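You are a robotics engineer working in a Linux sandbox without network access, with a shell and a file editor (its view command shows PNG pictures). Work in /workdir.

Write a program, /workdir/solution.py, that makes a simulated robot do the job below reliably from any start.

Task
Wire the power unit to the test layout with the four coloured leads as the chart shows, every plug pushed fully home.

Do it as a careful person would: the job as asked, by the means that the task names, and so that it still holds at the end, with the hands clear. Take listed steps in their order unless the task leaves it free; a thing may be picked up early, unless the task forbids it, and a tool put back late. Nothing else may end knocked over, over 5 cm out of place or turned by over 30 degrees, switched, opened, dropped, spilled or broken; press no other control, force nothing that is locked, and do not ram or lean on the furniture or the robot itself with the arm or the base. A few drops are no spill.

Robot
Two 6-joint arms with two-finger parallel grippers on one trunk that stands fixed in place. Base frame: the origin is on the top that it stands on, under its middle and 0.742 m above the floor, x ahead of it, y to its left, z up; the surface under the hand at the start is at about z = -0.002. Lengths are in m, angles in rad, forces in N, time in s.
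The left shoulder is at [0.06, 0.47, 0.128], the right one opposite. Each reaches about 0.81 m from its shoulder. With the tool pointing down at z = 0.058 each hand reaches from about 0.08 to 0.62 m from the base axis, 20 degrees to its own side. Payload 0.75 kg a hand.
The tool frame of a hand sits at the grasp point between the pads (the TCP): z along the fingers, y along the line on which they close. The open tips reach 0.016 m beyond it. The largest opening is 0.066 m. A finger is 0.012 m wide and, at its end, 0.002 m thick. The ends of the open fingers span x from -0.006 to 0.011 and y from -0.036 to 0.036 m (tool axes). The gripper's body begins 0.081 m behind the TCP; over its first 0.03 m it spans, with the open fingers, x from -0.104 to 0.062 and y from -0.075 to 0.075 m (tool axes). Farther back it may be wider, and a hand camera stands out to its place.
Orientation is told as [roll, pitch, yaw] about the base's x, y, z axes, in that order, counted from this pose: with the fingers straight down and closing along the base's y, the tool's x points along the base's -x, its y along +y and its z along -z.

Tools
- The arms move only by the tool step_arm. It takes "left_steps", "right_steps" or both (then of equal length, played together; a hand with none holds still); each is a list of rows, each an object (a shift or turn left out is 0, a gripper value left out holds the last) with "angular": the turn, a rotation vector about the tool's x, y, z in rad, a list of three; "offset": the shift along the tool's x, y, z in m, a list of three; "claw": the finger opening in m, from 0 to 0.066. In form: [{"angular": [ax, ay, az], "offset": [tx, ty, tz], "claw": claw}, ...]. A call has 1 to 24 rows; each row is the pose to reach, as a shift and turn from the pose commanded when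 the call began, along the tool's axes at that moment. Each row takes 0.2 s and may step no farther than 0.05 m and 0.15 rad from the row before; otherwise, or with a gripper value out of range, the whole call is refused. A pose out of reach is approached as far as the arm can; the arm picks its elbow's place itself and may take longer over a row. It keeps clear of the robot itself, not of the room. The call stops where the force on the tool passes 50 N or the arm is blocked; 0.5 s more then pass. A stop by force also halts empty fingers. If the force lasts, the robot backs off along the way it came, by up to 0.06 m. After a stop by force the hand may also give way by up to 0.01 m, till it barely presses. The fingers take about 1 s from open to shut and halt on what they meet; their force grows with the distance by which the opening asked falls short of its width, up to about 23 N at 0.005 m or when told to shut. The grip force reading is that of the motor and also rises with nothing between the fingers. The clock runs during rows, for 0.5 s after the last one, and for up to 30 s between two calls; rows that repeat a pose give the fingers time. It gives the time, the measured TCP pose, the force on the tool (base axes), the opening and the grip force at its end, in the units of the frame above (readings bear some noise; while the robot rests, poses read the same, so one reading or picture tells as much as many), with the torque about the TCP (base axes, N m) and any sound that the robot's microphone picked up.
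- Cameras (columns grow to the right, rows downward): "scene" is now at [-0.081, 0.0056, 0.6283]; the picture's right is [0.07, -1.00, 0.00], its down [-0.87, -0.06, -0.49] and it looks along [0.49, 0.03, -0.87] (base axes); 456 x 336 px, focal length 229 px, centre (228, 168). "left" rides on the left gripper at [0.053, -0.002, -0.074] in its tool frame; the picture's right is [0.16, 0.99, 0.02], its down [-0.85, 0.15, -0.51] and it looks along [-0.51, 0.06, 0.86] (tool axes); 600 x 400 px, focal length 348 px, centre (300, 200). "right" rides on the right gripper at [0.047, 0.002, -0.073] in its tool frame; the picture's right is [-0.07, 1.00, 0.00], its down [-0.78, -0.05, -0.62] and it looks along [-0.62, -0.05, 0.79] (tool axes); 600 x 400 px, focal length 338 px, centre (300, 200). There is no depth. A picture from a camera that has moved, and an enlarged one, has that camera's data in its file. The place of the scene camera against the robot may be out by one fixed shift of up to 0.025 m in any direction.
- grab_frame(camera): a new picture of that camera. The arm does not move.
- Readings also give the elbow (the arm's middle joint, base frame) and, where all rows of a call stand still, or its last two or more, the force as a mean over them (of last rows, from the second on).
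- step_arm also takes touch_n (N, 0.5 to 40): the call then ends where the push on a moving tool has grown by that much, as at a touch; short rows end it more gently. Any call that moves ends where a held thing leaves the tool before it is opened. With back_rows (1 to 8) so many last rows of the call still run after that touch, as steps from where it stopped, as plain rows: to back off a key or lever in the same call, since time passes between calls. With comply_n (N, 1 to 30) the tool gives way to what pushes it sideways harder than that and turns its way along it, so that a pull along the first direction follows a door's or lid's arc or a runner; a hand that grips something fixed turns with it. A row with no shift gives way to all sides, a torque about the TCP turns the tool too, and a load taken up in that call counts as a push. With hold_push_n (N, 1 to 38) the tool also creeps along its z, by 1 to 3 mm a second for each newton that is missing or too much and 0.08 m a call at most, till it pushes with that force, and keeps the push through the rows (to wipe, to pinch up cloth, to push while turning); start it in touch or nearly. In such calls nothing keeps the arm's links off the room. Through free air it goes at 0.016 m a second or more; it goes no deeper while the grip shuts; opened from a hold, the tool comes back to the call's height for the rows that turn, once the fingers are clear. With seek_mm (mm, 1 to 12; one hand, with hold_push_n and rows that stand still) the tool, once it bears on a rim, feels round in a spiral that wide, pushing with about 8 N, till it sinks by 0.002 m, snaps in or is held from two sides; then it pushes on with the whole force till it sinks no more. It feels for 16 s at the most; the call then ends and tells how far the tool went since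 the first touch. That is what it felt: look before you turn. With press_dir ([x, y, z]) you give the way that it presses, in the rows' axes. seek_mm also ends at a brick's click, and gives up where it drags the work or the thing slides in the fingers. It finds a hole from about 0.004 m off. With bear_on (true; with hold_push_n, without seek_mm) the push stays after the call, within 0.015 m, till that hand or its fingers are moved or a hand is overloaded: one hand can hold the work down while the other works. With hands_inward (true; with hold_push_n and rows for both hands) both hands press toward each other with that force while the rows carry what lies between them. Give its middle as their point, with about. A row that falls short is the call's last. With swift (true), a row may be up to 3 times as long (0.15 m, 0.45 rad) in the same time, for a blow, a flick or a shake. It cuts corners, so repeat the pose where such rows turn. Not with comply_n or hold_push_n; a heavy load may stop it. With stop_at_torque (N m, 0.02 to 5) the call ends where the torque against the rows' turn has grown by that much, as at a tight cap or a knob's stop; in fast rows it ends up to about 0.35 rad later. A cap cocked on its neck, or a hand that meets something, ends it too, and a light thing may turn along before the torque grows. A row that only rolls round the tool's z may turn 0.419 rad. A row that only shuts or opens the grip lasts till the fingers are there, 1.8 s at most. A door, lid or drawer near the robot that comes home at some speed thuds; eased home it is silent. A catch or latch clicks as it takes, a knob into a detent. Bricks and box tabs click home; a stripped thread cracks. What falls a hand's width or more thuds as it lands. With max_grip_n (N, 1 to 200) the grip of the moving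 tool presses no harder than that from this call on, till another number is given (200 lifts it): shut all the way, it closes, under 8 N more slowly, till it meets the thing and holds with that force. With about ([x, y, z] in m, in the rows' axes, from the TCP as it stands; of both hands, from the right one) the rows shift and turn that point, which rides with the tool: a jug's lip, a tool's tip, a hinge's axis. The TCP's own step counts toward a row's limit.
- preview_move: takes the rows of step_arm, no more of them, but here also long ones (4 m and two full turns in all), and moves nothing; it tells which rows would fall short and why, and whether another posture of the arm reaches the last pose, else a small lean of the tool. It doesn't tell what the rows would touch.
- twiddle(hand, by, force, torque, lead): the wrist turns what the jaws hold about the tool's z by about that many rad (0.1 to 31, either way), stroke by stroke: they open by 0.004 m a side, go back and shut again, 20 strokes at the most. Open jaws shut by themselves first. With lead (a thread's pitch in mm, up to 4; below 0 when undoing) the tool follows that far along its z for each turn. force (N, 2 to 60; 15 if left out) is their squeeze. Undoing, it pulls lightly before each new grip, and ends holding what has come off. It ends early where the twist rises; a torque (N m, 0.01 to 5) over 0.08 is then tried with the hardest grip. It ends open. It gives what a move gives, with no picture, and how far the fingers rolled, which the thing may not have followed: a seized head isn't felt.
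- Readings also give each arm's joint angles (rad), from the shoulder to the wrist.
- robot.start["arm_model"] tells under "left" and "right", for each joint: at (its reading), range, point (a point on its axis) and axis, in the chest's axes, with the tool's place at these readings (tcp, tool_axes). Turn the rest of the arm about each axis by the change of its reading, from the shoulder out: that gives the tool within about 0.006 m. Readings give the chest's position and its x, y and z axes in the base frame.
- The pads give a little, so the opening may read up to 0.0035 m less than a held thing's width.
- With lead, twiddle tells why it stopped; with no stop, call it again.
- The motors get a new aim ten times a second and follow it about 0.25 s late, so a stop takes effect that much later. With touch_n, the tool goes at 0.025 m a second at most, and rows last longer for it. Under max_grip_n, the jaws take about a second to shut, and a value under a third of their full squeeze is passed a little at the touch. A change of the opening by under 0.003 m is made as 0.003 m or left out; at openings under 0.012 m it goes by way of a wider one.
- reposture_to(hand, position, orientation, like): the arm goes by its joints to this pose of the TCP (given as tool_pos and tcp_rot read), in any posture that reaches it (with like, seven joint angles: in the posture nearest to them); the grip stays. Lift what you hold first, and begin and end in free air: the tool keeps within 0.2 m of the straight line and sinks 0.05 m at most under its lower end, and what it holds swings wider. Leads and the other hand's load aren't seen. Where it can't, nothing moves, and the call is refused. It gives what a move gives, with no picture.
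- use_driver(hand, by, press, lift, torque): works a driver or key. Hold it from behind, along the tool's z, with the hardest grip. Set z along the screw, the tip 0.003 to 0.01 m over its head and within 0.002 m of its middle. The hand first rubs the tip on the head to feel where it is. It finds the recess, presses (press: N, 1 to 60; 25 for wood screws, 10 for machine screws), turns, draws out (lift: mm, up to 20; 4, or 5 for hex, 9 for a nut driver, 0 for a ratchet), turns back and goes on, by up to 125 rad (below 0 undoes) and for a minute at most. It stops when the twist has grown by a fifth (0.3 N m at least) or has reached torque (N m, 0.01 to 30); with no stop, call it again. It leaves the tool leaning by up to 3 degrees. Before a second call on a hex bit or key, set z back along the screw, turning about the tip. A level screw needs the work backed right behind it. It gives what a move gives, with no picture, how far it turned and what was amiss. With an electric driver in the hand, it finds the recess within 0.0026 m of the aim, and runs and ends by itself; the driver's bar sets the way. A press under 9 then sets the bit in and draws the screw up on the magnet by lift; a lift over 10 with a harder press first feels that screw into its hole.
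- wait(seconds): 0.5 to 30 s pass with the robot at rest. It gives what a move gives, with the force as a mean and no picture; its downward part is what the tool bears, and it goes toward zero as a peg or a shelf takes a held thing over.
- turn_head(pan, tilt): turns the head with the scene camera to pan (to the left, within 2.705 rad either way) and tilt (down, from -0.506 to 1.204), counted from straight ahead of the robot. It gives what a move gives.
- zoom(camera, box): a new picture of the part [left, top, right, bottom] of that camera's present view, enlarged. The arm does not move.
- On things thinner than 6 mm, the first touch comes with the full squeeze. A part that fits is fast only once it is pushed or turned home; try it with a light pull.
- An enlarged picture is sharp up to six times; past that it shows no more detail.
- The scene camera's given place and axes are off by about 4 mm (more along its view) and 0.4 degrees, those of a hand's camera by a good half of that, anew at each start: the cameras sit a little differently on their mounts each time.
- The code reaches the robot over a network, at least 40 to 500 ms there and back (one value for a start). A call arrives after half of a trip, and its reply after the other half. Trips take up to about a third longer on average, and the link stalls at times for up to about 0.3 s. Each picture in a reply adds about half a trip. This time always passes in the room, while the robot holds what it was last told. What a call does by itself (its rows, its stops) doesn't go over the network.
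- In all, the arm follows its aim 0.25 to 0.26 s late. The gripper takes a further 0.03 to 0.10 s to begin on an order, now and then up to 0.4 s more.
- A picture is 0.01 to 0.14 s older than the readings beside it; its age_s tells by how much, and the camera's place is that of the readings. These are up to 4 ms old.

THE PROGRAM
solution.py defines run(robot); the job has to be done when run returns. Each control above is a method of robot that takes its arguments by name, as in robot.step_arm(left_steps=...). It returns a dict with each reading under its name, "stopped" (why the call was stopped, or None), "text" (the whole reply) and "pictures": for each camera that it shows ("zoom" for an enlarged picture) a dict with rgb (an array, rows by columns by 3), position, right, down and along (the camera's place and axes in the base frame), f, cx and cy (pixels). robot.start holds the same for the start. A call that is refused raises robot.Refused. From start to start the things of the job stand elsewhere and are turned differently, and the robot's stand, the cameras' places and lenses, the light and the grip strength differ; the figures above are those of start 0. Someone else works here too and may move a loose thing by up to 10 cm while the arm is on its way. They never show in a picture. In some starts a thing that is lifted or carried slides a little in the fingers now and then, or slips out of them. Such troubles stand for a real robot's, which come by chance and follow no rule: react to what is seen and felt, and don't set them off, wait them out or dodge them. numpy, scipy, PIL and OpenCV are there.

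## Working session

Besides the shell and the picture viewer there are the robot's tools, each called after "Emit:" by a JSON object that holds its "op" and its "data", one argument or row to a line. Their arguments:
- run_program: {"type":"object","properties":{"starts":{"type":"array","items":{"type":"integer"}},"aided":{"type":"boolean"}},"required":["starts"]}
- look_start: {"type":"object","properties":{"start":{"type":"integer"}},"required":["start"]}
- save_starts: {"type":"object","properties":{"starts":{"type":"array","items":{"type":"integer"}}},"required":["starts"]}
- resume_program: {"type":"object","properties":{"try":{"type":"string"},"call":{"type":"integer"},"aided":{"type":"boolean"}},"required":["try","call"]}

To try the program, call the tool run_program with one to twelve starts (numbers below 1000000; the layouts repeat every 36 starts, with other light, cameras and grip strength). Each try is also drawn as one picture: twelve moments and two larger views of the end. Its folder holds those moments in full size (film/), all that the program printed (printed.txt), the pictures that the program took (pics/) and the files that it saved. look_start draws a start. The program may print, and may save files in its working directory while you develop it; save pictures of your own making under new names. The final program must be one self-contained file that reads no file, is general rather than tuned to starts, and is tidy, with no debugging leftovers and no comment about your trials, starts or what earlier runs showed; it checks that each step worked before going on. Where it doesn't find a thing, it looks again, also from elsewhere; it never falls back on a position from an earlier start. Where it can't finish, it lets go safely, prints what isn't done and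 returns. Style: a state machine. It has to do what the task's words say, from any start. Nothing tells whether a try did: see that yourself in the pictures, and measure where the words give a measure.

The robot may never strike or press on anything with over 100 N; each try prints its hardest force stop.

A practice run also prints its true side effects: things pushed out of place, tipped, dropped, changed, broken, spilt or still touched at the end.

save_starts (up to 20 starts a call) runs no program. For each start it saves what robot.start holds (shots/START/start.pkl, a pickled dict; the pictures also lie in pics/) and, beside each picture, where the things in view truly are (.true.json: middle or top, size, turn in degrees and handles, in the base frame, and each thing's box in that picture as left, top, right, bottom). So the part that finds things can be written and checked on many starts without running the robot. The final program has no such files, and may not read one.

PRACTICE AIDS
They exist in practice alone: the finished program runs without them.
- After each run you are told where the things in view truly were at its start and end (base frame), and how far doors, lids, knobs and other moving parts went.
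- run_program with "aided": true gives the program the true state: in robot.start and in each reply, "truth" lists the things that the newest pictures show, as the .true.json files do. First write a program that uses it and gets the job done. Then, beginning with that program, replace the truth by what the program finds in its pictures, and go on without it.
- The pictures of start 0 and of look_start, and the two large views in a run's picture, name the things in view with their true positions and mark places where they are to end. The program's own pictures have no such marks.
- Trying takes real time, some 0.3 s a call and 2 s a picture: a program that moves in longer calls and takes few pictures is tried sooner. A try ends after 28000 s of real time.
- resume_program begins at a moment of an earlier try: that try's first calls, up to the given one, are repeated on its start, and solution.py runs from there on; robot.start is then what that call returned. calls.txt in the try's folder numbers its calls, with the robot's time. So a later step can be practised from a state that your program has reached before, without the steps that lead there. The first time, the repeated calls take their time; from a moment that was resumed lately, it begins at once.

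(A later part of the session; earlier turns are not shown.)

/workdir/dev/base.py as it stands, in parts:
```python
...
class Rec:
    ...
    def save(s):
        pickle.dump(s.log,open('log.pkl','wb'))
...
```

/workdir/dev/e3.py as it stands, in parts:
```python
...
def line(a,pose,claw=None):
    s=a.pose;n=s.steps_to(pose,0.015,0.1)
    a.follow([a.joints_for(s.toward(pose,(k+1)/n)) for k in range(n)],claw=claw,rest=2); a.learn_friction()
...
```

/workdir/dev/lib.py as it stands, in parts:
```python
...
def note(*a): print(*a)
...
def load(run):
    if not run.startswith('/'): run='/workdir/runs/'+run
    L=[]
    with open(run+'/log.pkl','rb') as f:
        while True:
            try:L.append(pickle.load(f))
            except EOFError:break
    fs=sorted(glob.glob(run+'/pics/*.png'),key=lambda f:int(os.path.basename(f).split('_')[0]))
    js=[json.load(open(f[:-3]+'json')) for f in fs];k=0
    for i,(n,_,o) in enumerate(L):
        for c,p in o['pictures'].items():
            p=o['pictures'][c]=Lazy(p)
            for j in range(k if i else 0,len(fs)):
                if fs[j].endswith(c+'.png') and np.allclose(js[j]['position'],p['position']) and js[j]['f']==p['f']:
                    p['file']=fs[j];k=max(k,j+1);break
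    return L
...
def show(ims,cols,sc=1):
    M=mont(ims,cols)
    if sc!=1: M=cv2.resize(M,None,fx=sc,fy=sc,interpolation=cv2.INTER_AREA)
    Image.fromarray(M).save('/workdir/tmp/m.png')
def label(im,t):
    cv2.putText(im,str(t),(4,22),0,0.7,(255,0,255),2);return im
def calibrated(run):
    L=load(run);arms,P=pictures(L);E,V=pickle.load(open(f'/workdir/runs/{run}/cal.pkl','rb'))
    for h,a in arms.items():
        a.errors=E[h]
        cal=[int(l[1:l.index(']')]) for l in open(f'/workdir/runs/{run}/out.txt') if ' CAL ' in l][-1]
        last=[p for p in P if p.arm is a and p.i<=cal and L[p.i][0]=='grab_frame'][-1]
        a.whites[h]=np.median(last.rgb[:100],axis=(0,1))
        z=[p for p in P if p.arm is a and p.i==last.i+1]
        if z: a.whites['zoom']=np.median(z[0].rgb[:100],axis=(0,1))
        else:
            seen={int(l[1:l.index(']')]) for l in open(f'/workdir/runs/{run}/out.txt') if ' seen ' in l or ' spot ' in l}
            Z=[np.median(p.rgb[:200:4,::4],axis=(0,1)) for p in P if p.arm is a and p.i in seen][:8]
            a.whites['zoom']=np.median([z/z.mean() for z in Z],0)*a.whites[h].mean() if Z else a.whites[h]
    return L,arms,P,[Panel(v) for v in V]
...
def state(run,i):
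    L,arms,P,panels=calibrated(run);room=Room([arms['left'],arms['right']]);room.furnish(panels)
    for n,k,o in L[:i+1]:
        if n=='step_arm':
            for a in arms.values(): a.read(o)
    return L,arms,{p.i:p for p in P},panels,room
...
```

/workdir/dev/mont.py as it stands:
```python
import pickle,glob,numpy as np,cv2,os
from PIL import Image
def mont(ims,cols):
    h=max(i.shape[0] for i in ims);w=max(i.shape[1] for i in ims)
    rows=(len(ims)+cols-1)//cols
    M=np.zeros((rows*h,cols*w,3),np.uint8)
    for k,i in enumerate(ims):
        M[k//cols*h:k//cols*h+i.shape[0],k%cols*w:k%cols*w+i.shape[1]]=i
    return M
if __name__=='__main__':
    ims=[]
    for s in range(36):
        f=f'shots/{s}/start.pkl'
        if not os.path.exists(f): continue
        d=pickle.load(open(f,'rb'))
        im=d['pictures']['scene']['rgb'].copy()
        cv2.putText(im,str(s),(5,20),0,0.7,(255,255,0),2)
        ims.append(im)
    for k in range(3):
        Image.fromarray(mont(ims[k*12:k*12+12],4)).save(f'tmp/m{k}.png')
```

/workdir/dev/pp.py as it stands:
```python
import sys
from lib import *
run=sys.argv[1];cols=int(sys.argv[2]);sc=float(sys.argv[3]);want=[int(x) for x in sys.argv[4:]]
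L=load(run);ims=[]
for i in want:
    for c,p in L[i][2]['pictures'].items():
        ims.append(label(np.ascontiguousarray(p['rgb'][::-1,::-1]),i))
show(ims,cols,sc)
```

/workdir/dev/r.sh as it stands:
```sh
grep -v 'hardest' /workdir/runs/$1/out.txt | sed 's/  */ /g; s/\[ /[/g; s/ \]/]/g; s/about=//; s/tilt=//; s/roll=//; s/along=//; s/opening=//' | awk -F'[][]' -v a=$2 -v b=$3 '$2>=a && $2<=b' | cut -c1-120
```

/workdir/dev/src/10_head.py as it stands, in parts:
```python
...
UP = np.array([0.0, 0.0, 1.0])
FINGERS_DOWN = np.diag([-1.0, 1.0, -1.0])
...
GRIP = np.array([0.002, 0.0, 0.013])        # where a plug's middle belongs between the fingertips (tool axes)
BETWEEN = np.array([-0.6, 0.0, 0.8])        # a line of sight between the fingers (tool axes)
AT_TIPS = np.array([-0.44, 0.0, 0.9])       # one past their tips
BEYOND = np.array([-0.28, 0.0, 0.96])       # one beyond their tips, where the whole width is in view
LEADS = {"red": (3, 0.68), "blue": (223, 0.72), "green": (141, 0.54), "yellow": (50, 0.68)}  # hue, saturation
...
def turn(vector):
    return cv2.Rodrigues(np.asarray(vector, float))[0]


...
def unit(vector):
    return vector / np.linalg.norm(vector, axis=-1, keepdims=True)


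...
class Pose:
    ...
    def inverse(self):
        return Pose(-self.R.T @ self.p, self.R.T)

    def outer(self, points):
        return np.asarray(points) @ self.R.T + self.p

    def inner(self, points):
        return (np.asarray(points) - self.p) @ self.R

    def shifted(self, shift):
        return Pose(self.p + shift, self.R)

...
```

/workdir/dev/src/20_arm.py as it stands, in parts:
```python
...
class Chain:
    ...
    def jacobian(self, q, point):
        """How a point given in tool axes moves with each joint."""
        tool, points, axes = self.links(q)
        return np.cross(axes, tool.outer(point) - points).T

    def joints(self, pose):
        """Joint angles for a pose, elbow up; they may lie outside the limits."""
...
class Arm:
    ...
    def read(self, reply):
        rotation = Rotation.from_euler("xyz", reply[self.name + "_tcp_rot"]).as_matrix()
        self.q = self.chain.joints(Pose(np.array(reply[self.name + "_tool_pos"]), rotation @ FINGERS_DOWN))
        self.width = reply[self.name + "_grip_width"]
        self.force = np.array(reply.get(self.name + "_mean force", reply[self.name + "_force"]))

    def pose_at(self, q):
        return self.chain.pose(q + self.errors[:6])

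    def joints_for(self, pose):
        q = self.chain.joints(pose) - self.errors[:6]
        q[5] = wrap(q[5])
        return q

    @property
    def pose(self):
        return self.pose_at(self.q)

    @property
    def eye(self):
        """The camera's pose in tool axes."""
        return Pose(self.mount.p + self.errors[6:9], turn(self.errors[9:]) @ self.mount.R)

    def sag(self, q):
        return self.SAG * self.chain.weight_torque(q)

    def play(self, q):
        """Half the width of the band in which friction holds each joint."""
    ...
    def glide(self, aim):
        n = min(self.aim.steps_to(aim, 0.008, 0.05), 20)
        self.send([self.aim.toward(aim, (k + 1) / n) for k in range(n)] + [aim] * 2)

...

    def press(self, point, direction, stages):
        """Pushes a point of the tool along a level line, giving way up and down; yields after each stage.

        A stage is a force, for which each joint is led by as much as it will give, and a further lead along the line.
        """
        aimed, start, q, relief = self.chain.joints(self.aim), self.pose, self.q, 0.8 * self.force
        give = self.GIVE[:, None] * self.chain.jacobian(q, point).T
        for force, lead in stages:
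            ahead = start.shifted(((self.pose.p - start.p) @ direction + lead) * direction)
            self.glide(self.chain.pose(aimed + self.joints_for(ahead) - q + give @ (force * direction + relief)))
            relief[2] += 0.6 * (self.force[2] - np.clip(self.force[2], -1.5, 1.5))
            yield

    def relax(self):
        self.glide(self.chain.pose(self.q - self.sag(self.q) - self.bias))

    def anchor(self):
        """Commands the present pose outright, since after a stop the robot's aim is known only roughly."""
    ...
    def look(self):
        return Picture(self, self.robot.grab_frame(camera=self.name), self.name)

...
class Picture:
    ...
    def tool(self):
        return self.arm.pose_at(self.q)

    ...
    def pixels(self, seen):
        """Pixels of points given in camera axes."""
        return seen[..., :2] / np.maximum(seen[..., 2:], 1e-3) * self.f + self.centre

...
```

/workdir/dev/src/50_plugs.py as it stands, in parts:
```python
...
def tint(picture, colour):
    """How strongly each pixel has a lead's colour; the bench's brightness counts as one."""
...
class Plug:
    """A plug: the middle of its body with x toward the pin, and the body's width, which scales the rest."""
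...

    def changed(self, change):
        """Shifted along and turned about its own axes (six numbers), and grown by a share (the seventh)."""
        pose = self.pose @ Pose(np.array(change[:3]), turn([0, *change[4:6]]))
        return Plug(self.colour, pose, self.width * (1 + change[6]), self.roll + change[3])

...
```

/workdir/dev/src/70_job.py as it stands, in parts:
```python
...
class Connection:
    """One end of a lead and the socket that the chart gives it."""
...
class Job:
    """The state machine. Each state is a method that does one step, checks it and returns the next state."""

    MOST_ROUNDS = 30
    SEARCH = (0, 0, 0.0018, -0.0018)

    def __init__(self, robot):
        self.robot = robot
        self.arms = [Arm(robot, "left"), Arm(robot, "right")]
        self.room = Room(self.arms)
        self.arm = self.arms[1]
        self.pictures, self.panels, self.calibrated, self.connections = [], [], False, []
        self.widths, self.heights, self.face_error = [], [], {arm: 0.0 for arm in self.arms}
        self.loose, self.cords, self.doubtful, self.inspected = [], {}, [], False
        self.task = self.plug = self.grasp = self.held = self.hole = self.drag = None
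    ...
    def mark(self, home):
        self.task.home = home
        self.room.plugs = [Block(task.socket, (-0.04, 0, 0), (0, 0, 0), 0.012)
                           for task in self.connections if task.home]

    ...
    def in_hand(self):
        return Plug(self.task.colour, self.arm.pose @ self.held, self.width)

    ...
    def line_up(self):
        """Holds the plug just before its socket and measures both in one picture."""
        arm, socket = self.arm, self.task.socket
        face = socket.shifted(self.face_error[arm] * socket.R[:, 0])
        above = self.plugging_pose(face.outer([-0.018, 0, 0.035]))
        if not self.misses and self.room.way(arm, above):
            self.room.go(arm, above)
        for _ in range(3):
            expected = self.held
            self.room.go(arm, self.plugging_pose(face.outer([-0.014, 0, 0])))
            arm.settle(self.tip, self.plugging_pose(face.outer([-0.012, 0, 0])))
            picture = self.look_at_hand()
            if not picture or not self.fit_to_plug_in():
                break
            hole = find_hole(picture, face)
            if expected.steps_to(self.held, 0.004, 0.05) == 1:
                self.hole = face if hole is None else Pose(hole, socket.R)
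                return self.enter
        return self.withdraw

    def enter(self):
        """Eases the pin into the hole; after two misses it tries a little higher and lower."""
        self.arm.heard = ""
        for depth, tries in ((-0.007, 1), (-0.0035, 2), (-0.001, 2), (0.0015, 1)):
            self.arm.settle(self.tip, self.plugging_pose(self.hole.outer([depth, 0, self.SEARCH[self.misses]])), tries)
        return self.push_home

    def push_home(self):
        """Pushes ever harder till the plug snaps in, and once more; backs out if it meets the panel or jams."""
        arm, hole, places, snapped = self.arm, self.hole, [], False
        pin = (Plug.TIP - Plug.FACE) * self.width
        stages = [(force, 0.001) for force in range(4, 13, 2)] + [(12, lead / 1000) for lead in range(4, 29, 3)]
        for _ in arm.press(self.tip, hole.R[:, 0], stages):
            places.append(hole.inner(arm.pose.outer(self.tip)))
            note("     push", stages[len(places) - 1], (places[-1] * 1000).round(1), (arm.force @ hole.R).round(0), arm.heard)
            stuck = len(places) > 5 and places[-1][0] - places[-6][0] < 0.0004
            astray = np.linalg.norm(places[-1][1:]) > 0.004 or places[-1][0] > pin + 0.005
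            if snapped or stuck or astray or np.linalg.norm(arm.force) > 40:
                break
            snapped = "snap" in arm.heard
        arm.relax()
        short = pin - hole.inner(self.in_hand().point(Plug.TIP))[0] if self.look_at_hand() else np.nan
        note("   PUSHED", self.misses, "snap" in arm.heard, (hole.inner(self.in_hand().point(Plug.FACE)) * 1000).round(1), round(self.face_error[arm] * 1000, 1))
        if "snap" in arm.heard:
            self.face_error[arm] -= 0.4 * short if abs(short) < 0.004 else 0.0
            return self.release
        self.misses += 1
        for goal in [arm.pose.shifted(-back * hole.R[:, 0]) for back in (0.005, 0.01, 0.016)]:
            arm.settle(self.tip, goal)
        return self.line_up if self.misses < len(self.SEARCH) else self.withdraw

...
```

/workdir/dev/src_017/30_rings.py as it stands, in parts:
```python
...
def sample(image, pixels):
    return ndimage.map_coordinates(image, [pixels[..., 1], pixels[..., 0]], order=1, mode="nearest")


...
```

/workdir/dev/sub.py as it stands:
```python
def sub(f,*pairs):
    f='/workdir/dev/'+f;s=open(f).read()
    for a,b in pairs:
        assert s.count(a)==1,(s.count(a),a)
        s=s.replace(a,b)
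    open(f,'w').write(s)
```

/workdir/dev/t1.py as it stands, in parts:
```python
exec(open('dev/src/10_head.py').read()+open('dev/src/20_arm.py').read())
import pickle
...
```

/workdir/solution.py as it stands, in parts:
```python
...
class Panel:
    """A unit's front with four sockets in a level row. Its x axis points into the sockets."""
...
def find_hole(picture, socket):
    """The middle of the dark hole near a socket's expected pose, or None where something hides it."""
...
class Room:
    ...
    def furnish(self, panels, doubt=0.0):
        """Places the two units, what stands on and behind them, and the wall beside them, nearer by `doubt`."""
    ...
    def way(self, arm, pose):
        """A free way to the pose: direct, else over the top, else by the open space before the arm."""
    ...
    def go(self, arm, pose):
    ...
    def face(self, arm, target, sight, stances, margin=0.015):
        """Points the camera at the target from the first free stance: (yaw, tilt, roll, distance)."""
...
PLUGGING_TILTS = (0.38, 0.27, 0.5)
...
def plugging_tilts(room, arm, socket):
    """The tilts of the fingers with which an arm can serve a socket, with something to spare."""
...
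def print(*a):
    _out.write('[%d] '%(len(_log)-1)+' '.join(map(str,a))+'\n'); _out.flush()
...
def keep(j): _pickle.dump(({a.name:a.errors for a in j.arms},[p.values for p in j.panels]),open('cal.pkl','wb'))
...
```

```bash
cd /workdir/dev && for a in "020_start37 380 400" "020_start37 460 471" "020_start60 455 470" "020_start63 325 348" "020_start40 432 446" "020_start69 243 258"; do echo "-- $a"; sh r.sh $a | grep -v -e ' push ' | sed "s/ ('.*//"; done
```

```text
-- 020_start37 380 400
[380] shut 0.0114 [-0.03 -0.14 1.38]
[382] held red [2.4 -1.5 -2.2] ypr [-0.5 22.5 -0.4] w 12.59 m 0.86 0.0114
[382] == line_up left
[385] settle [-0. -0.4 0.2] [-0. -1. 0.] 0.2
[386] held red [1.6 -1.6 -0.7] ypr [0.2 22.7 0.8] w 12.59 m 0.78 0.0114
[386] hole 0.95 [-0. -1.2 0.]
[386] == enter left
[387] settle [1.1 -2. 2.3] [-2. 1. 0.] 0.5
[388] settle [0.5 0.5 -0.4] [-2. 0. -1.] 0.3
[389] settle [1.1 0.6 -0.3] [-6. 1. 3.] 0.4
[390] settle [1.1 0.6 -0.2] [-6. 1. 4.] 0.4
[391] settle [3. 0.9 0.4] [-13. 1. 9.] 0.5
[391] == push_home left
-- 020_start37 460 471
[462] settle [-0.2 -1.1 -0.1] [-0. -0. 1.] 0.3
[463] held green [2.5 -1.6 -3.] ypr [-0.7 22.5 -0.2] w 12.56 m 0.81 0.0114
[463] hole 0.68 [-0. -0.6 1.6]
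[463] == enter left
[464] settle [1. 0.9 -0.7] [0. -1. 1.] 1.1
[465] settle [0.2 -1.7 1.4] [-1. 1. -0.] 0.3
[466] settle [-0.4 -0.3 0.5] [-1. 1. 0.] 0.3
[467] settle [1.9 1.1 0.9] [-1. 1. -0.] 0.2
[468] settle [0.8 0.6 0.7] [-3. 1. 1.] 0.1
[469] settle [2. 1. 0.5] [-5. 2. -0.] 0.4
[469] == push_home left
-- 020_start60 455 470
[455] held red [3.1 0.1 -2.] ypr [-0.4 19.3 -1.7] w 12.65 m 0.84 0.0112
[455] == line_up left
[459] settle [0.1 0.2 1.6] [-0. -0. 1.] 0.2
[460] held red [1.5 -0.1 0.5] ypr [-0.6 23.6 0.3] w 12.65 m 0.62 0.0112
[460] hole 0.97 [0. -0.2 -0.5]
[462] settle [0.4 -0.8 0.6] [2. -1. -0.] 0.3
[463] held red [1.4 -0.1 0.7] ypr [-0.5 23.5 0.8] w 12.65 m 0.64 0.0112
[463] hole 0.86 [0. 0.1 -0.4]
[463] == enter left
[464] settle [1.5 0.6 2.1] [-2. -0. -0.] 0.3
[465] settle [-1. -0.7 -0.5] [-1. 0. -0.] 0.6
[466] settle [-0.8 0.1 -0.5] [-1. 0. -0.] 0.5
[467] settle [1.9 0.8 0.4] [-2. -0. -0.] 0.5
[468] settle [-0. 0.5 -0.2] [-2. -1. -0.] 0.2
[469] settle [0.2 0.3 0.1] [-4. -1. 2.] 0.2
[469] == push_home left
-- 020_start63 325 348
[326] seen blue [175.8 -247.6 2.3] ypr [-51. 0.3 -0.2] w 12.41 m 1.00
[328] seen blue [175.6 -247.7 2.2] ypr [-51.1 -0.1 -0.3] w 12.41 m 1.00
[328] both blue [175.7 -247.7 2.2] ypr [-51. 0.1 -0.7] w 12.43 m 1.00 bench -0.0038
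[328] == pick_up right
[329] settle [1.5 -0.6 0.3] [-1. 0. 1.] 0.5
[330] settle [-0.7 1.3 0.8] [0. 1. 1.] 0.2
[331] settle [-1.1 -0.8 -0.3] [0. 0. 1.] 0.3
[332] settle [0.4 -0.1 -0.1] [-0. 1. 1.] 0.4
[333] shut 0.011 [-0.72 -0.07 2.46]
[335] held blue [3.3 -0.1 -2.8] ypr [0.3 20.4 1.1] w 12.43 m 0.82 0.011
[335] == line_up right
[338] settle [0.2 2.2 3.1] [-1. -3. 0.] 0.3
[339] held blue [3. -0.1 -2.2] ypr [-0.1 19.8 0.3] w 12.43 m 0.87 0.011
[339] hole 0.96 [-0. -0.3 -0.5]
[339] == enter right
[340] settle [-0.5 -0.3 -3.2] [-2. -4. -0.] 0.4
[341] settle [-0.8 0.5 1.6] [-1. -2. 0.] 0.3
[342] settle [-0.5 -2.3 -2.7] [-1. -1. 0.] 0.5
[343] settle [-0.5 -0.8 -2.7] [0. -0. 0.] 0.3
[344] settle [0.3 -0.6 0.3] [0. -0. 0.] 0.2
[345] settle [0.2 2.5 3.] [-2. -5. -1.] 0.6
[345] == push_home right
[348] held blue [2.9 -0.1 -2.1] ypr [-0.2 19.9 0.5] w 12.43 m 0.89 0.011
[348] PUSHED 0 False [-7.7 -3.3 -8.6] 0.3
-- 020_start40 432 446
[432] settle [-1. 1.4 -0.8] [0. 0. 1.] 0.5
[433] settle [1.5 0.1 -0.1] [0. -0. 0.] 0.2
[434] shut 0.0112 [1.08 -0.93 7.04]
[436] held yellow [-0.3 1.6 0.2] ypr [-0.4 19.5 -0.5] w 12.48 m 0.87 0.0112
[436] == line_up left
[440] settle [-1.2 -0.8 -0.4] [0. -0. 1.] 0.6
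[441] held yellow [-0.9 1.5 1.] ypr [-0.3 22.3 0.3] w 12.48 m 0.74 0.0112
[441] hole 0.97 [0. 0.5 0.3]
[441] == enter left
[442] settle [0.7 -0.9 1.2] [1. 0. 1.] 0.7
[443] settle [0.3 -0.4 -0.3] [-0. -0. 1.] 0.7
[444] settle [0.8 -0.1 0.2] [0. -1. 1.] 0.7
[445] settle [2. -2.2 2.4] [-1. 1. -0.] 0.4
[445] == push_home left
-- 020_start69 243 258
[243] settle [-0.8 0.9 -0.5] [0. 0. 1.] 0.2
[244] settle [-0.7 0.8 -0.1] [1. 1. 7.] 0.4
[245] shut 0.0116 [0.45 -0.2 2.44]
[247] held blue [2.5 -0.2 -3.2] ypr [0.8 19.4 0.4] w 12.56 m 0.94 0.0116
[247] == line_up right
[250] settle [0.1 0.2 -0.5] [-0. -0. 1.] 0.2
[251] held blue [1.9 -0.3 -2.2] ypr [-0.2 20. -0.7] w 12.56 m 0.87 0.0112
[251] hole 0.96 [-0. -0.3 -0.2]
[251] == enter right
[252] settle [0.8 2.9 4.8] [-1. -3. -0.] 0.9
[253] settle [-0.3 -3.6 -3.9] [-2. -5. -0.] 0.7
[254] settle [0.3 -3. -2.1] [1. 2. 0.] 0.6
[255] settle [-0.4 1.7 -0.3] [1. 2. 0.] 0.3
[256] settle [-0.1 2.5 7.9] [2. 5. -0.] 0.7
[257] settle [-0.1 0.9 -1.7] [-2. -2. -1.] 0.5
[257] == push_home right
```

```bash
cd /workdir/dev && cat > t.py <<'E'
from lib import *
for run,a,b in (('020_start63',336,347),('020_start69',248,260),('020_start40',440,446)):
    L,arms,P,panels,room=state(run,a)
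    for i in range(a,b):
        n,k,o=L[i]
        if n!='step_arm': continue
        h='left' if 'left_steps' in k else 'right';r=k[h+'_steps']
        print(i,len(r),(np.array(r[-1]['offset'])*1000).round(1),np.degrees(r[-1]['angular']).round(1),np.array(o[h+'_joint angles']),o['t'],np.array(o[h+'_force']))
    print(arms[h].chain.limits.T)
E
python3 t.py; python3 pp.py 020_start60 3 0.8 455 463 480 >/dev/null; cp ../tmp/m.png ../tmp/a.png; python3 pp.py 020_start37 3 0.8 386 401 463 482 ; python3 -c "
from PIL import Image
a=Image.open('/workdir/tmp/a.png');b=Image.open('/workdir/tmp/m.png');c=Image.new('RGB',(a.width,a.height+b.height));c.paste(a,(0,0));c.paste(b,(0,a.height));c.save('/workdir/tmp/m.png')"
```

```text
336 18 [173.1 289.5 -86. ] [-20.9   2.  -49.9] [ 1.285  0.848  0.     0.735 -0.323  1.456  1.299] 631.2 [-2.5 -4.5 -0.8]
337 5 [ 7.6  0.2 34.3] [ 0.  -0.   0.1] [ 1.278  0.871  0.     0.798 -0.325  1.356  1.309] 633.9 [0.6 0.6 1. ]
338 5 [ 1.7 -3.6 15.5] [1.4 0.2 0.3] [ 1.272  0.904  0.     0.794 -0.33   1.361  1.316] 635.8 [-0.5 -3.3 -0.2]
340 4 [-7.8  4.  -4. ] [-0.8  0.7 -0.3] [ 1.258  0.923  0.     0.735 -0.311  1.393  1.292] 638.0 [-0.7 -4.5 -1.1]
341 3 [-1.8 -2.5  5.4] [ 0.6 -0.  -0.3] [ 1.251  0.932  0.     0.733 -0.311  1.386  1.283] 639.5 [0.4 0.  0.8]
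342 3 [-1.4  2.5 -5.7] [-0.7  0.3  0.1] [ 1.251  0.935  0.     0.714 -0.305  1.395  1.276] 641.0 [-0.2  1.   0.5]
343 3 [-1.5 -2.8  5. ] [ 0.9 -0.4 -0.2] [ 1.25   0.935  0.     0.716 -0.314  1.395  1.274] 642.5 [0.4 1.4 0.5]
344 3 [1.6 0.  2.4] [-0.2  0.5  0.5] [ 1.25   0.935  0.     0.723 -0.309  1.389  1.274] 643.9 [-0.6 -0.6  1.1]
345 3 [-4.  -1.   0.7] [ 0.  -0.5 -0.4] [ 1.246  0.942  0.     0.719 -0.314  1.396  1.274] 645.4 [-1.8 -4.1 -1. ]
346 5 [-17.5 -10.9   7.7] [ 1.3 -0.3  1.6] [ 1.244  0.944  0.     0.737 -0.312  1.384  1.272] 647.3 [-4.   2.6  1.5]
[[-3.0543 -1.8151  0.0349 -3.0543 -1.8326 -3.0543]
 [ 3.0543  1.2217  3.1067  3.0543  2.1991  3.0543]]
248 19 [ 220.6  132.4 -136.1] [-47.5 -11.4 -92.1] [ 1.19   0.935  0.     0.576 -0.332  1.485  1.171] 435.8 [ 0.4 -1.  -0.5]
249 5 [10.2 -1.2 36.8] [ 0.7  0.2 -0.6] [ 1.189  0.96   0.     0.644 -0.335  1.4    1.182] 438.5 [-0.6 -0.1  0.2]
250 4 [ 2.1 -2.8 11. ] [ 0.9  0.3 -0.2] [ 1.185  0.97   0.     0.654 -0.339  1.391  1.182] 440.1 [ 1.2 -0.1  0.5]
252 3 [-5.3 -0.3  3.5] [-0.3 -0.7 -1.2] [ 1.178  0.983  0.     0.654 -0.347  1.386  1.164] 441.9 [-1.6 -4.   0.5]
253 4 [-9.   4.4 -6.6] [-1.4 -0.8  0.6] [ 1.176  0.993  0.     0.607 -0.347  1.393  1.159] 443.4 [-3.1 -4.3 -1. ]
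254 3 [ 1.9 -2.  -0.7] [ 0.6  0.7 -0. ] [ 1.175  0.993  0.     0.613 -0.344  1.389  1.157] 444.8 [1.7 2.4 0.5]
255 3 [-1.9 -3.4  3.2] [ 0.5  0.2 -0.1] [ 1.168  0.993  0.     0.618 -0.344  1.396  1.154] 446.2 [-1.1  1.6  0.8]
256 3 [-0.1  1.2  0.1] [-0.4  0.1 -0.3] [ 1.166  0.993  0.     0.644 -0.342  1.374  1.148] 447.5 [1.8 5.5 0.1]
257 4 [-5.7  2.2 -6.5] [-0.8 -0.5  0.4] [ 1.161  0.995  0.     0.611 -0.337  1.395  1.134] 449.1 [-1.8 -2.1 -1.8]
258 5 [-16.1 -12.1   7.7] [ 1.1 -0.3  1.5] [ 1.161  0.995  0.     0.602 -0.332  1.405  1.134] 450.9 [-5.5 -5.4 -1.2]
259 4 [-7.3 -5.3  3.4] [ 0.4 -0.2  0.7] [ 1.161  0.995  0.     0.607 -0.33   1.396  1.134] 452.5 [-5.9  1.9 -0.4]
[[-3.0543 -1.8151  0.0349 -3.0543 -1.8326 -3.0543]
 [ 3.0543  1.2217  3.1067  3.0543  2.1991  3.0543]]
440 3 [2.1 4.2 6.4] [-0.6  0.6  0.8] [ 0.901  0.129  0.     2.129 -0.52   0.735  1.26 ] 696.3 [ 0.1 -0.2  0.9]
442 3 [-1.6 -2.8  1.1] [-0.4 -2.7 -0.2] [ 0.915  0.14   0.     2.136 -0.59   0.726  1.34 ] 698.4 [0.3 0.  1.9]
443 3 [-5.8  1.9  1.8] [ 0.2 -0.7  0.4] [ 0.913  0.14   0.     2.138 -0.614  0.717  1.344] 699.6 [-0.9 -0.6  1. ]
444 3 [-1.8 -0.3  1.4] [ 0.7  0.2 -0.6] [ 0.904  0.14   0.     2.14  -0.613  0.702  1.344] 700.9 [-0.4 -0.3  0.5]
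445 3 [-5.6 -1.6 -0.1] [-0.2  0.4 -0. ] [ 0.892  0.145  0.     2.133 -0.592  0.709  1.321] 702.1 [-2.   1.1  0.4]
[[-3.0543 -1.8151  0.0349 -3.0543 -1.8326 -3.0543]
 [ 3.0543  1.2217  3.1067  3.0543  2.1991  3.0543]]
```

View /workdir/tmp/m.png

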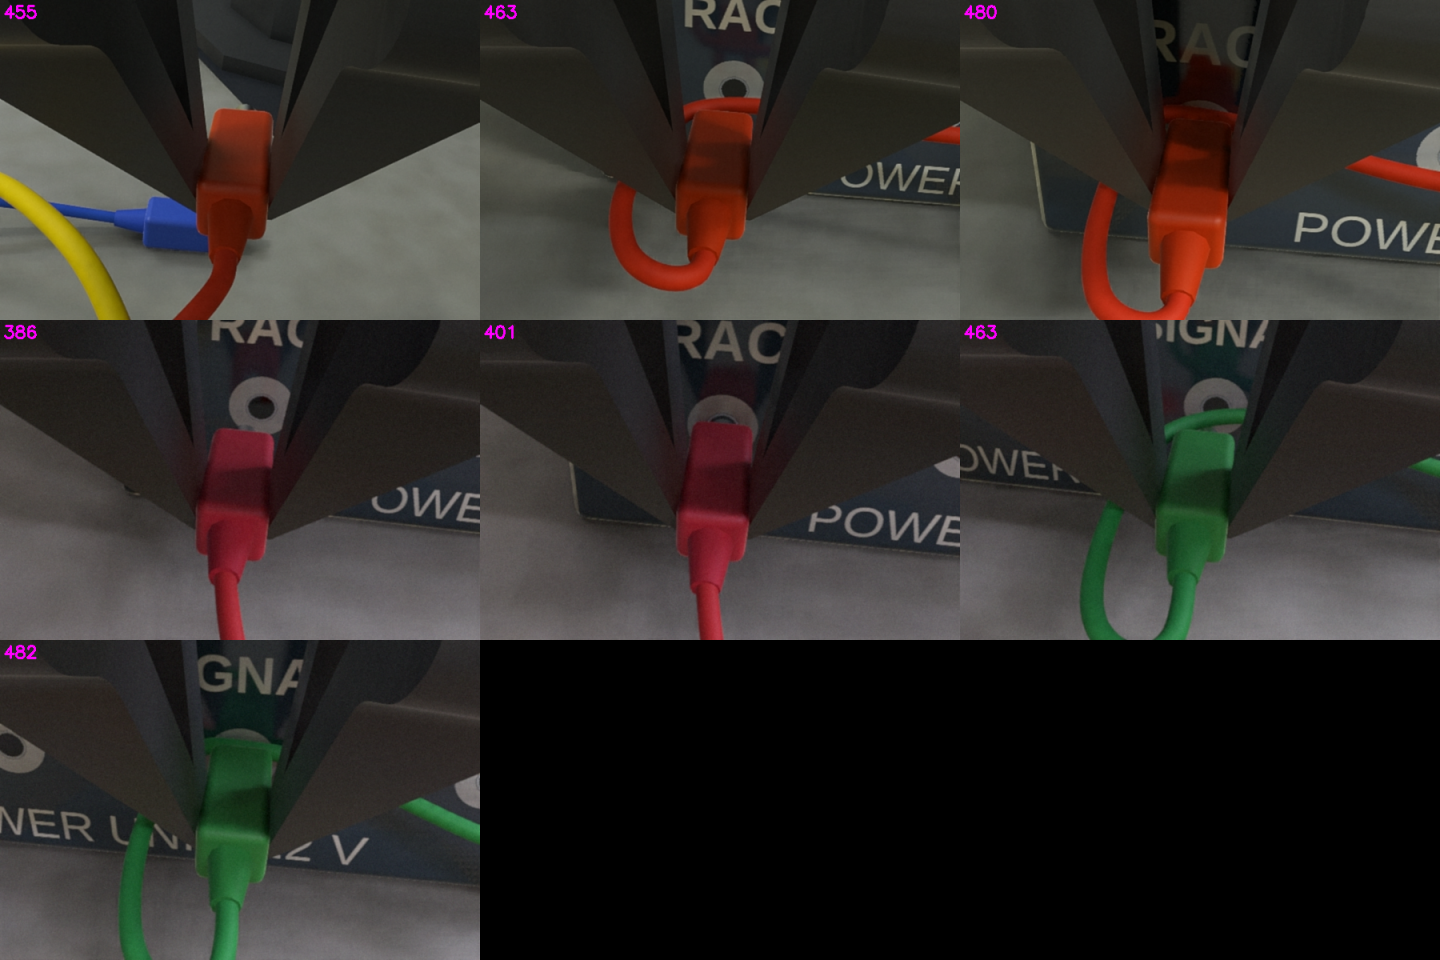

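```bash
cd /workdir/dev && cat > t.py <<'E'
from lib import *
import re
out=[]
for run in sorted(os.listdir('/workdir/runs')):
    if not run.startswith(('017','018','020','019')): continue
    try: L,arms,P,panels=calibrated(run)
    except Exception as e: continue
    P={p.i:p for p in P}
    lines=open(f'/workdir/runs/{run}/out.txt').read().split('\n')
    for a,b in zip(lines,lines[1:]):
        if ' held ' in a and ' hole ' in b:
            i=int(a[1:a.index(']')]);p=P[i]
            v=[float(x) for x in re.findall(r'-?\d+\.\d*',a)];col=a.split()[2]
            R=Rotation.from_euler('ZYX',v[3:6],degrees=True).as_matrix()
            pose=Pose(p.tool.outer(GRIP),p.tool.R@FINGERS_DOWN)@Pose(np.array(v[:3])/1000,R)
            g=Plug(col,pose,v[6]/1000)
            # strips beyond the front top edge
            pts=np.array([[[x,y,0.5] for y in np.linspace(-0.3,0.3,7)] for x in np.linspace(1.075,1.775,15)])
            px=g.pixels(p,pts)
            T=sum(sample(tint(p,c),px) for c in LEADS)
            out.append((run,i,np.median(T,1),p.file,px[0,3]))
            p.tints={}
pickle.dump(out,open('/workdir/tmp/strips.pkl','wb'))
print(len(out))
out.sort(key=lambda o:-o[2][2:].max())
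ims=[]
for o in out[:24]:
    print(o[0],o[1],(o[2]*100).round().astype(int))
    im=np.array(Image.open(o[3]).convert('RGB'));im=cv2.getRectSubPix(im,(260,260),tuple(o[4].tolist()))[::-1,::-1].copy()
    ims.append(label(im,f'{o[0][1:3]}.{o[0][9:]} {o[1]}'))
show(ims,6,0.9)
E
python3 t.py
```

```text
199
020_start60 463 [105 116 125 131 132 134 126 103  64  19   0   0   0   0   0]
020_start60 460 [ 94 103 111 117 121 121 117 108  93   9   0   0   0   0   0]
020_start53 691 [ 62  72  81  91  97 105 110 114 114 107  78  19   0   0   0]
020_start37 463 [47 48 52 58 63 69 74 74 74 76 77 67 47 14  0]
020_start37 491 [52 59 65 69 70 68 43  0  0  0  0  0  0  0  0]
020_start37 488 [49 54 58 63 66 64 51 24  0  0  0  0  0  0  0]
017_start17 162 [ 0  0  0  0  2 24 41 42 41 40 40 39 12  0  0]
019_start49 197 [ 0  0  0  0  0  0  0  9 23 25 26 24 16  8  2]
020_start60 205 [ 0  0  0  0  0  0  0  0  0  0  0 12 24 24 25]
019_start49 105 [ 7  9 20 24 20 14  2  0  0  0  0  0  0  0  0]
020_start68 313 [ 0  0  0  0  0  0  0  0  0  0 16 22 23 23 24]
020_start38 217 [ 0  0  0  0  0  0  0  0  0  0  0  2 10 16 17]
020_start40 227 [ 0  0  0  0  0  0  0  0  0  0  0  0  1  8 12]
019_start49 296 [0 0 0 0 0 0 0 0 0 0 0 0 0 0 4]
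019_start50 587 [2 0 1 2 0 0 0 0 0 0 0 0 0 0 0]
017_start17 218 [0 0 0 0 0 0 0 0 0 0 0 1 0 0 0]
020_start54 268 [0 0 0 0 0 0 0 0 0 1 0 0 0 0 0]
020_start40 441 [0 0 0 0 0 0 0 0 0 0 0 0 0 0 1]
017_start35 330 [0 0 0 0 0 0 0 0 0 0 0 0 0 0 0]
020_start54 375 [0 0 0 0 0 0 0 0 0 0 0 0 0 0 0]
019_start50 480 [6 6 0 0 0 0 0 0 0 0 0 0 0 0 0]
019_start49 422 [0 0 0 0 0 0 0 0 0 0 0 0 0 0 0]
017_start22 211 [0 0 0 0 0 0 0 0 0 0 0 0 0 0 0]
020_start48 314 [0 0 0 0 0 0 0 0 0 0 0 0 0 0 0]
```

View /workdir/tmp/m.png

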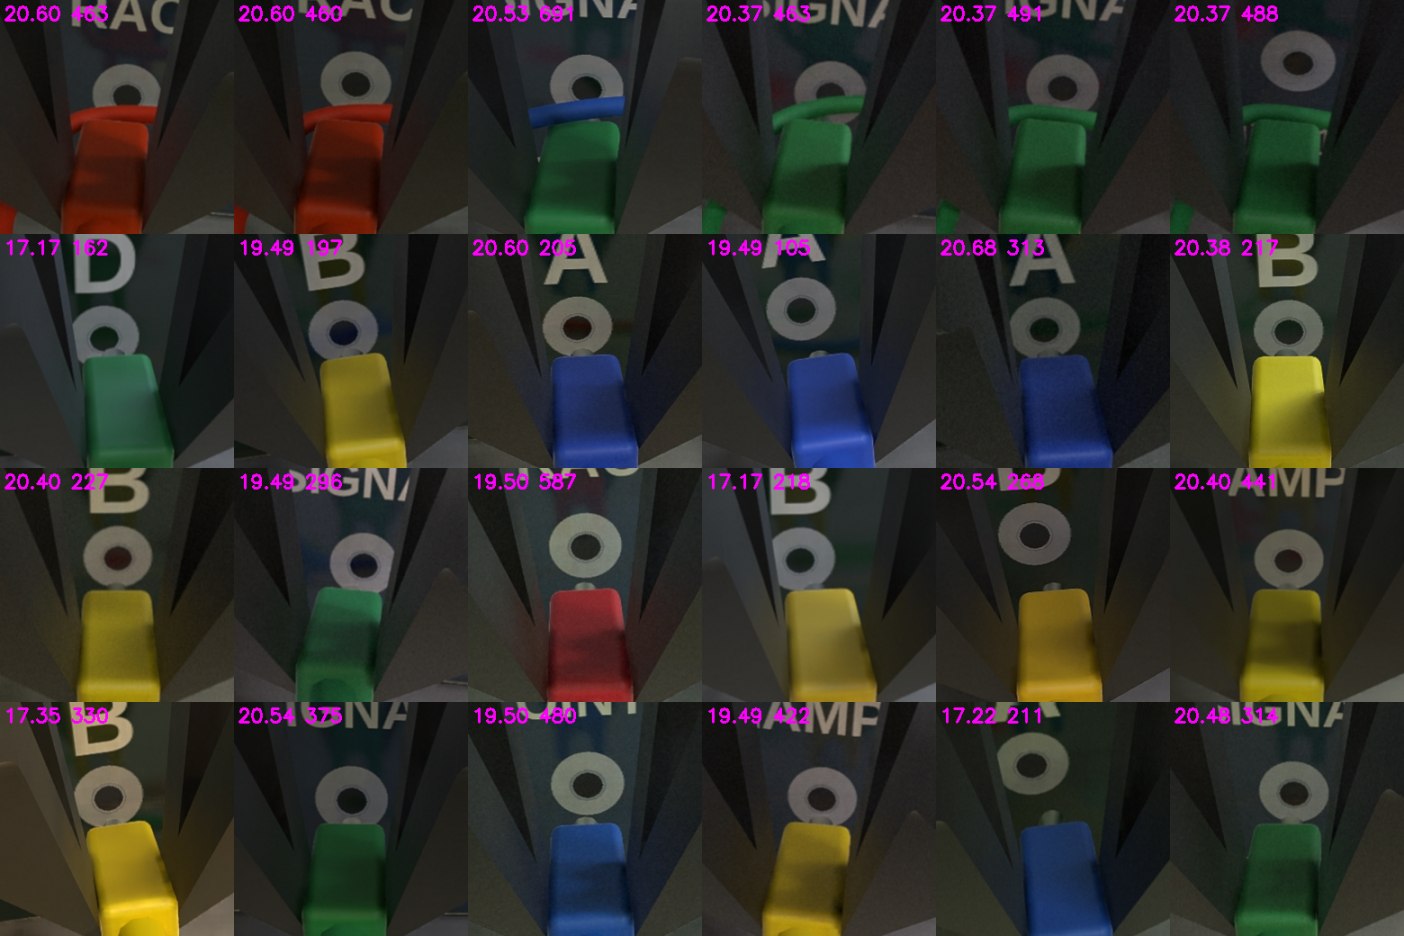

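```bash
cd /workdir/dev && python3 - <<'E'
from sub import sub
sub('src/50_plugs.py',
('''    def changed(self, change):''','''    def fouled(self, picture):
        """Whether a picture from behind shows a cord across the pin, where it would be pinched."""
        strip = np.array([[(x, y, 0.5) for y in np.linspace(-0.55, 0.55, 11)] for x in np.linspace(1.2, 1.7, 6)])
        colour = sum(sample(tint(picture, lead), self.pixels(picture, strip)) for lead in LEADS)
        return np.median(colour, axis=1).max() > 0.33

    def changed(self, change):'''))
sub('src/20_arm.py',
('''    def press(self, point, direction, stages):
        """Pushes a point of the tool along a level line, giving way up and down; yields after each stage.

        A stage is a force, for which each joint is led by as much as it will give, and a further lead along the line.
        """
        aimed, start, q, relief = self.chain.joints(self.aim), self.pose, self.q, 0.8 * self.force
        give = self.GIVE[:, None] * self.chain.jacobian(q, point).T
        for force, lead in stages:
            ahead = start.shifted(((self.pose.p - start.p) @ direction + lead) * direction)
            self.glide(self.chain.pose(aimed + self.joints_for(ahead) - q + give @ (force * direction + relief)))
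            relief[2] += 0.6 * (self.force[2] - np.clip(self.force[2], -1.5, 1.5))
            yield
''','''    def pusher(self, point, direction):
        """Gives a function that pushes a point of the tool on along a level line, giving way up and down.

        It takes a force, for which each joint is led by as much as it will give, and a further lead along the line.
        """
        def push(force, lead):
            ahead = start.shifted(((self.pose.p - start.p) @ direction + lead) * direction)
            self.glide(self.chain.pose(aimed + self.joints_for(ahead) - q + give @ (force * direction + relief)))
            relief[2] += 0.6 * (self.force[2] - np.clip(self.force[2], -1.5, 1.5))

        aimed, start, q, relief = self.chain.joints(self.aim), self.pose, self.q, 0.8 * self.force
        give = self.GIVE[:, None] * self.chain.jacobian(q, point).T
        return push
'''),
('''    def sag(self, q):''','''    @property
    def past_tips(self):
        """The line of sight through the middle between the fingertips (tool axes)."""
        return unit(np.array([-0.044, -self.eye.p[1], 0.09]))

    def sag(self, q):'''))
sub('src/10_head.py',('''AT_TIPS = np.array([-0.44, 0.0, 0.9])       # one past their tips
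''',''))
sub('src/70_job.py',('AT_TIPS','arm.past_tips'),
('''        arm, hole, places, snapped = self.arm, self.hole, [], False
        pin = (Plug.TIP - Plug.FACE) * self.width
        stages = [(force, 0.001) for force in range(4, 13, 2)] + [(12, lead / 1000) for lead in range(4, 29, 3)]
        for _ in arm.press(self.tip, hole.R[:, 0], stages):
            places.append(hole.inner(arm.pose.outer(self.tip)))
            note("     push", stages[len(places) - 1], (places[-1] * 1000).round(1), (arm.force @ hole.R).round(0), arm.heard)
            stuck = len(places) > 5 and places[-1][0] - places[-6][0] < 0.0004
            astray = np.linalg.norm(places[-1][1:]) > 0.004 or places[-1][0] > pin + 0.005
            if snapped or stuck or astray or np.linalg.norm(arm.force) > 40:
                break
            snapped = "snap" in arm.heard
        arm.relax()
''','''        arm, hole, places = self.arm, self.hole, []
        push, pin = arm.pusher(self.tip, hole.R[:, 0]), (Plug.TIP - Plug.FACE) * self.width
        for force, lead in self.PUSHES:
            push(force, lead)
            places.append(hole.inner(arm.pose.outer(self.tip)))
            note("     push", (force, lead), (places[-1] * 1000).round(1), (arm.force @ hole.R).round(0), arm.heard)
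            stuck = len(places) > 5 and places[-1][0] - places[-6][0] < 0.0004
            astray = np.linalg.norm(places[-1][1:]) > 0.004 or places[-1][0] > pin + 0.005
            if "snap" in arm.heard or stuck or astray or np.linalg.norm(arm.force) > 38:
                break
        if "snap" in arm.heard and np.linalg.norm(arm.force) < 24:
            push(force, lead + 0.001)
            note("     push", (force, lead), (hole.inner(arm.pose.outer(self.tip)) * 1000).round(1), (arm.force @ hole.R).round(0), arm.heard)
        arm.relax()
'''),
('''    SEARCH = (0, 0, 0.0018, -0.0018)
''','''    SEARCH = (0, 0, 0.0018, -0.0018)
    PUSHES = [(force, 0.001) for force in range(4, 13, 2)] + [(12, lead / 1000) for lead in range(4, 26, 3)]
'''),
('''            hole = find_hole(picture, face)
''','''            if self.in_hand().fouled(picture):
                return self.shed_cord
            hole = find_hole(picture, face)
'''),
('''        if not self.misses and self.room.way(arm, above):''','''        if abs(face.inner(arm.pose.outer(self.tip))).max() > 0.025 and self.room.way(arm, above):'''),
('''    def enter(self):''','''    def shed_cord(self):
        """Draws back and tips the pin down, so that a cord which hangs across it slides off."""
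        arm, socket = self.arm, self.task.socket
        self.misses += 1
        for pitch, back in product((1.2, 0.9, 0.6), (0.07, 0.11)):
            plug = Pose(socket.outer([-back, 0, 0.03]), socket.R @ turn([0, pitch, 0]))
            poses = [plug.shifted(height * UP) @ self.held.inverse() for height in (0, 0.04)]
            if self.misses < 3 and all(self.room.way(arm, pose) for pose in poses):
                note("   shed", pitch, back)
                for pose in poses:
                    self.room.go(arm, pose)
                    note("   dbg", self.arm.look().f)
                return self.line_up
        return self.withdraw

    def enter(self):'''))
E
cat > resume.py <<'E'
"""resume.py RUN CALL STATE COLOUR SIDE(left/right) [python]: writes solution.py that goes on from that moment"""
from lib import *
import re,base64,zlib,subprocess
run,i,st,col,side=sys.argv[1],int(sys.argv[2]),*sys.argv[3:6];extra=sys.argv[6] if len(sys.argv)>6 else 'pass'
L,arms,P,panels=calibrated(run)
start={k:v for k,v in L[0][2].items() if k not in('truth','pictures')};start['pictures']={c:dict(p) for c,p in L[0][2]['pictures'].items()}
lines=[l for l in open(f'/workdir/runs/{run}/out.txt') if l.startswith('[') and int(l[1:l.index(']')])<=i]
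home=[re.findall(r"'([^']*)'",l) for l in lines if '== release' in l]
held=[[float(x) for x in re.findall(r'-?\d+\.\d*',l)] for l in lines if ' held ' in l][-1]
bench=float([l for l in lines if ' bench ' in l and 'both' in l][-1].split()[-1])
hand=[l for l in lines if ' == ' in l][-1].split()[3]
D=dict(start=start,E={h:a.errors for h,a in arms.items()},W={h:a.whites for h,a in arms.items()},V=[p.values for p in panels],home=home,held=held,bench=bench,hand=hand)
blob=base64.b64encode(zlib.compress(pickle.dumps(D))).decode()
subprocess.run(['sh','/workdir/dev/build.sh'])
open('/workdir/solution.py','a').write(f'''
def _run(robot):
    import base64,zlib
    D=_pickle.loads(zlib.decompress(base64.b64decode("{blob}")))
    for p in D['start']['pictures'].values(): p['rgb']=np.zeros((400,600,3),np.uint8)
    robot.start=D['start'];j=Job(robot);now=robot.wait(seconds=0.5)
    for a in j.arms:
        a.errors=D['E'][a.name];a.whites=D['W'][a.name];a.read(now);a.opening=0.0 if a.width<0.016 else a.width;a.anchor()
    j.panels=[Panel(v) for v in D['V']];j.calibrated=True;j.room.furnish(j.panels);j.room.bench=D['bench'];j.heights=[D['bench']];keep(j)
    for arm,panel,name,order in zip(j.arms,j.panels,("power unit","test layout"),((0,1,2,3),(2,0,3,1))):
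        for c,k in zip(LEADS,order):
            so=panel.socket(k);sv,t=max([(e,plugging_tilts(j.room,e,so)) for e in (arm,j.arms[arm is j.arms[0]])],key=lambda o:min(len(o[1]),2))
            j.task=Connection(c,name,so,arm.side,arm,sv,t or PLUGGING_TILTS);j.connections.append(j.task);j.mark([c,name] in D['home'])
    j.task=[t for t in j.connections if t.colour=="{col}" and t.side=={1 if side=='left' else -1}][0]
    j.arm=j.arms[D['hand']=='right'];v=D['held'];j.widths=[v[6]/1000];j.cords={{c:np.zeros((0,3)) for c in LEADS}}
    j.held=Pose(GRIP,FINGERS_DOWN)@Pose(np.array(v[:3])/1000,Rotation.from_euler('ZYX',[v[3],v[4],0],degrees=True).as_matrix())
    {extra}
    state=j.{st}
    while state and state!=j.begin_round:
        note("==",state.__name__);state=state()
''')
E
sh r.sh 020_start53 680 720 | grep -v -e settle -e ' push ' | sed "s/ ('.*//"; sed -n '462,465p' ../runs/020_start60/calls.txt | cut -c1-100; python3 resume.py 020_start60 463 line_up red left
```

```text
[684] shut 0.0118 [0.18 0.33 0.96]
[686] held green [3.6 0.3 -3.4] ypr [-0.6 19.7 -0.5] w 13.13 m 0.88 0.0118
[686] == line_up left
[691] held green [2.8 -0.1 -2.] ypr [-1.5 20.8 -1.3] w 13.13 m 0.78 0.0118
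[691] hole 0.86 [-0. 0.6 0.]
[691] == enter left
[697] == push_home left
[706] held green [1.7 -0.3 -2.1] ypr [-1.6 28.9 -2.2] w 13.13 m 0.76 0.0118
[706] PUSHED 0 True [-0.2 -1. -3.5] 0.3
[706] == release left
[710] seat green [0.1 0.2 -0.] 1.0
[710] == begin_round left
[710] == scan_bench left
[714] spot yellow [0.262 0.151 -0.006] yellow [261.8 151.5 -3.9] ypr [90.2 0.2 -10.7] w 12.60 m 0.87
[715] spot yellow [0.268 0.101 -0.006] yellow [261.6 150.1 -4.8] ypr [90.8 -0.2 14.6] w 12.15 m 0.77
[718] spot yellow [0.132 0.001 -0.006] yellow [124.5 1.4 -2.] ypr [172.1 0.3 25.4] w 13.29 m 0.22
[719] spot yellow [0.261 0.142 -0.006] yellow [261.4 146.2 -4.3] ypr [90.8 1.8 0.4] w 13.46 m 0.66
[720] spot yellow [0.261 0.106 -0.006] yellow [261.5 143.3 -5.] ypr [90.9 0. 3.7] w 13.12 m 0.57
462 735.5 s step_arm
463 735.6 s zoom
464 738.0 s step_arm
465 739.2 s step_arm
```

Emit:
{"op": "resume_program", "data": {
  "try": "020_start60",
  "call": 463
}}

```text
start 60: the program ran to its end; ended at 789 s after 29 calls; force stops 0; side effects: none; picture: runs/021_start60/film.png
truly, at the start (base frame, m): red lead middle [0.305, 0.01, 0.003]; red plug middle [0.344, 0.295, 0.006], turned -126.0 degrees; red plug middle [0.284, -0.27, 0.006], turned 64.0 degrees; blue lead middle [0.102, 0.128, 0.002]; blue plug middle [0.22, 0.36, 0.006], turned 13.0 degrees; blue plug middle [0.052, -0.139, 0.006], turned 104.0 degrees; green lead middle [0.283, 0.167, 0.002]; green plug middle [0.371, 0.414, 0.006], turned 101.0 degrees; green plug middle [0.243, -0.095, 0.006], turned 23.0 degrees; yellow lead middle [0.19, 0.142, 0.002]; yellow plug middle [0.309, 0.396, 0.006], turned 16.0 degrees; yellow plug middle [0.174, -0.147, 0.006], turned 130.0 degrees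; brown model paint pot middle [0.574, -0.394, 0.022], turned -122.0 degrees; test layout chart middle [0.603, 0.102, 0.127], turned -96.0 degrees; yellow model paint pot middle [0.581, -0.347, 0.022], turned -90.0 degrees
truly, at the end (base frame, m): red lead middle [0.314, 0.197, 0.014]; red plug middle [0.312, 0.41, 0.006], turned 6.0 degrees; red plug middle [0.347, -0.057, 0.032], turned 78.0 degrees; blue lead middle [0.23, 0.071, 0.014]; blue plug middle [0.212, 0.3, 0.006], turned 152.0 degrees; blue plug middle [0.36, 0.071, 0.033], turned 135.0 degrees; green lead middle [0.265, 0.11, 0.009]; green plug middle [0.384, 0.309, 0.032], turned 177.0 degrees; green plug middle [0.34, -0.123, 0.032], turned 98.0 degrees; yellow lead middle [0.237, 0.153, 0.014]; yellow plug middle [0.379, 0.258, 0.032], turned 69.0 degrees; yellow plug middle [0.353, 0.006, 0.032], turned -26.0 degrees; brown model paint pot middle [0.574, -0.394, 0.022], turned -122.0 degrees; yellow model paint pot middle [0.581, -0.347, 0.022], turned -90.0 degrees; grey model paint pot middle [0.575, -0.243, 0.022], turned 43.0 degrees; blue model paint pot middle [0.627, -0.305, 0.022], turned -30.0 degrees
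```

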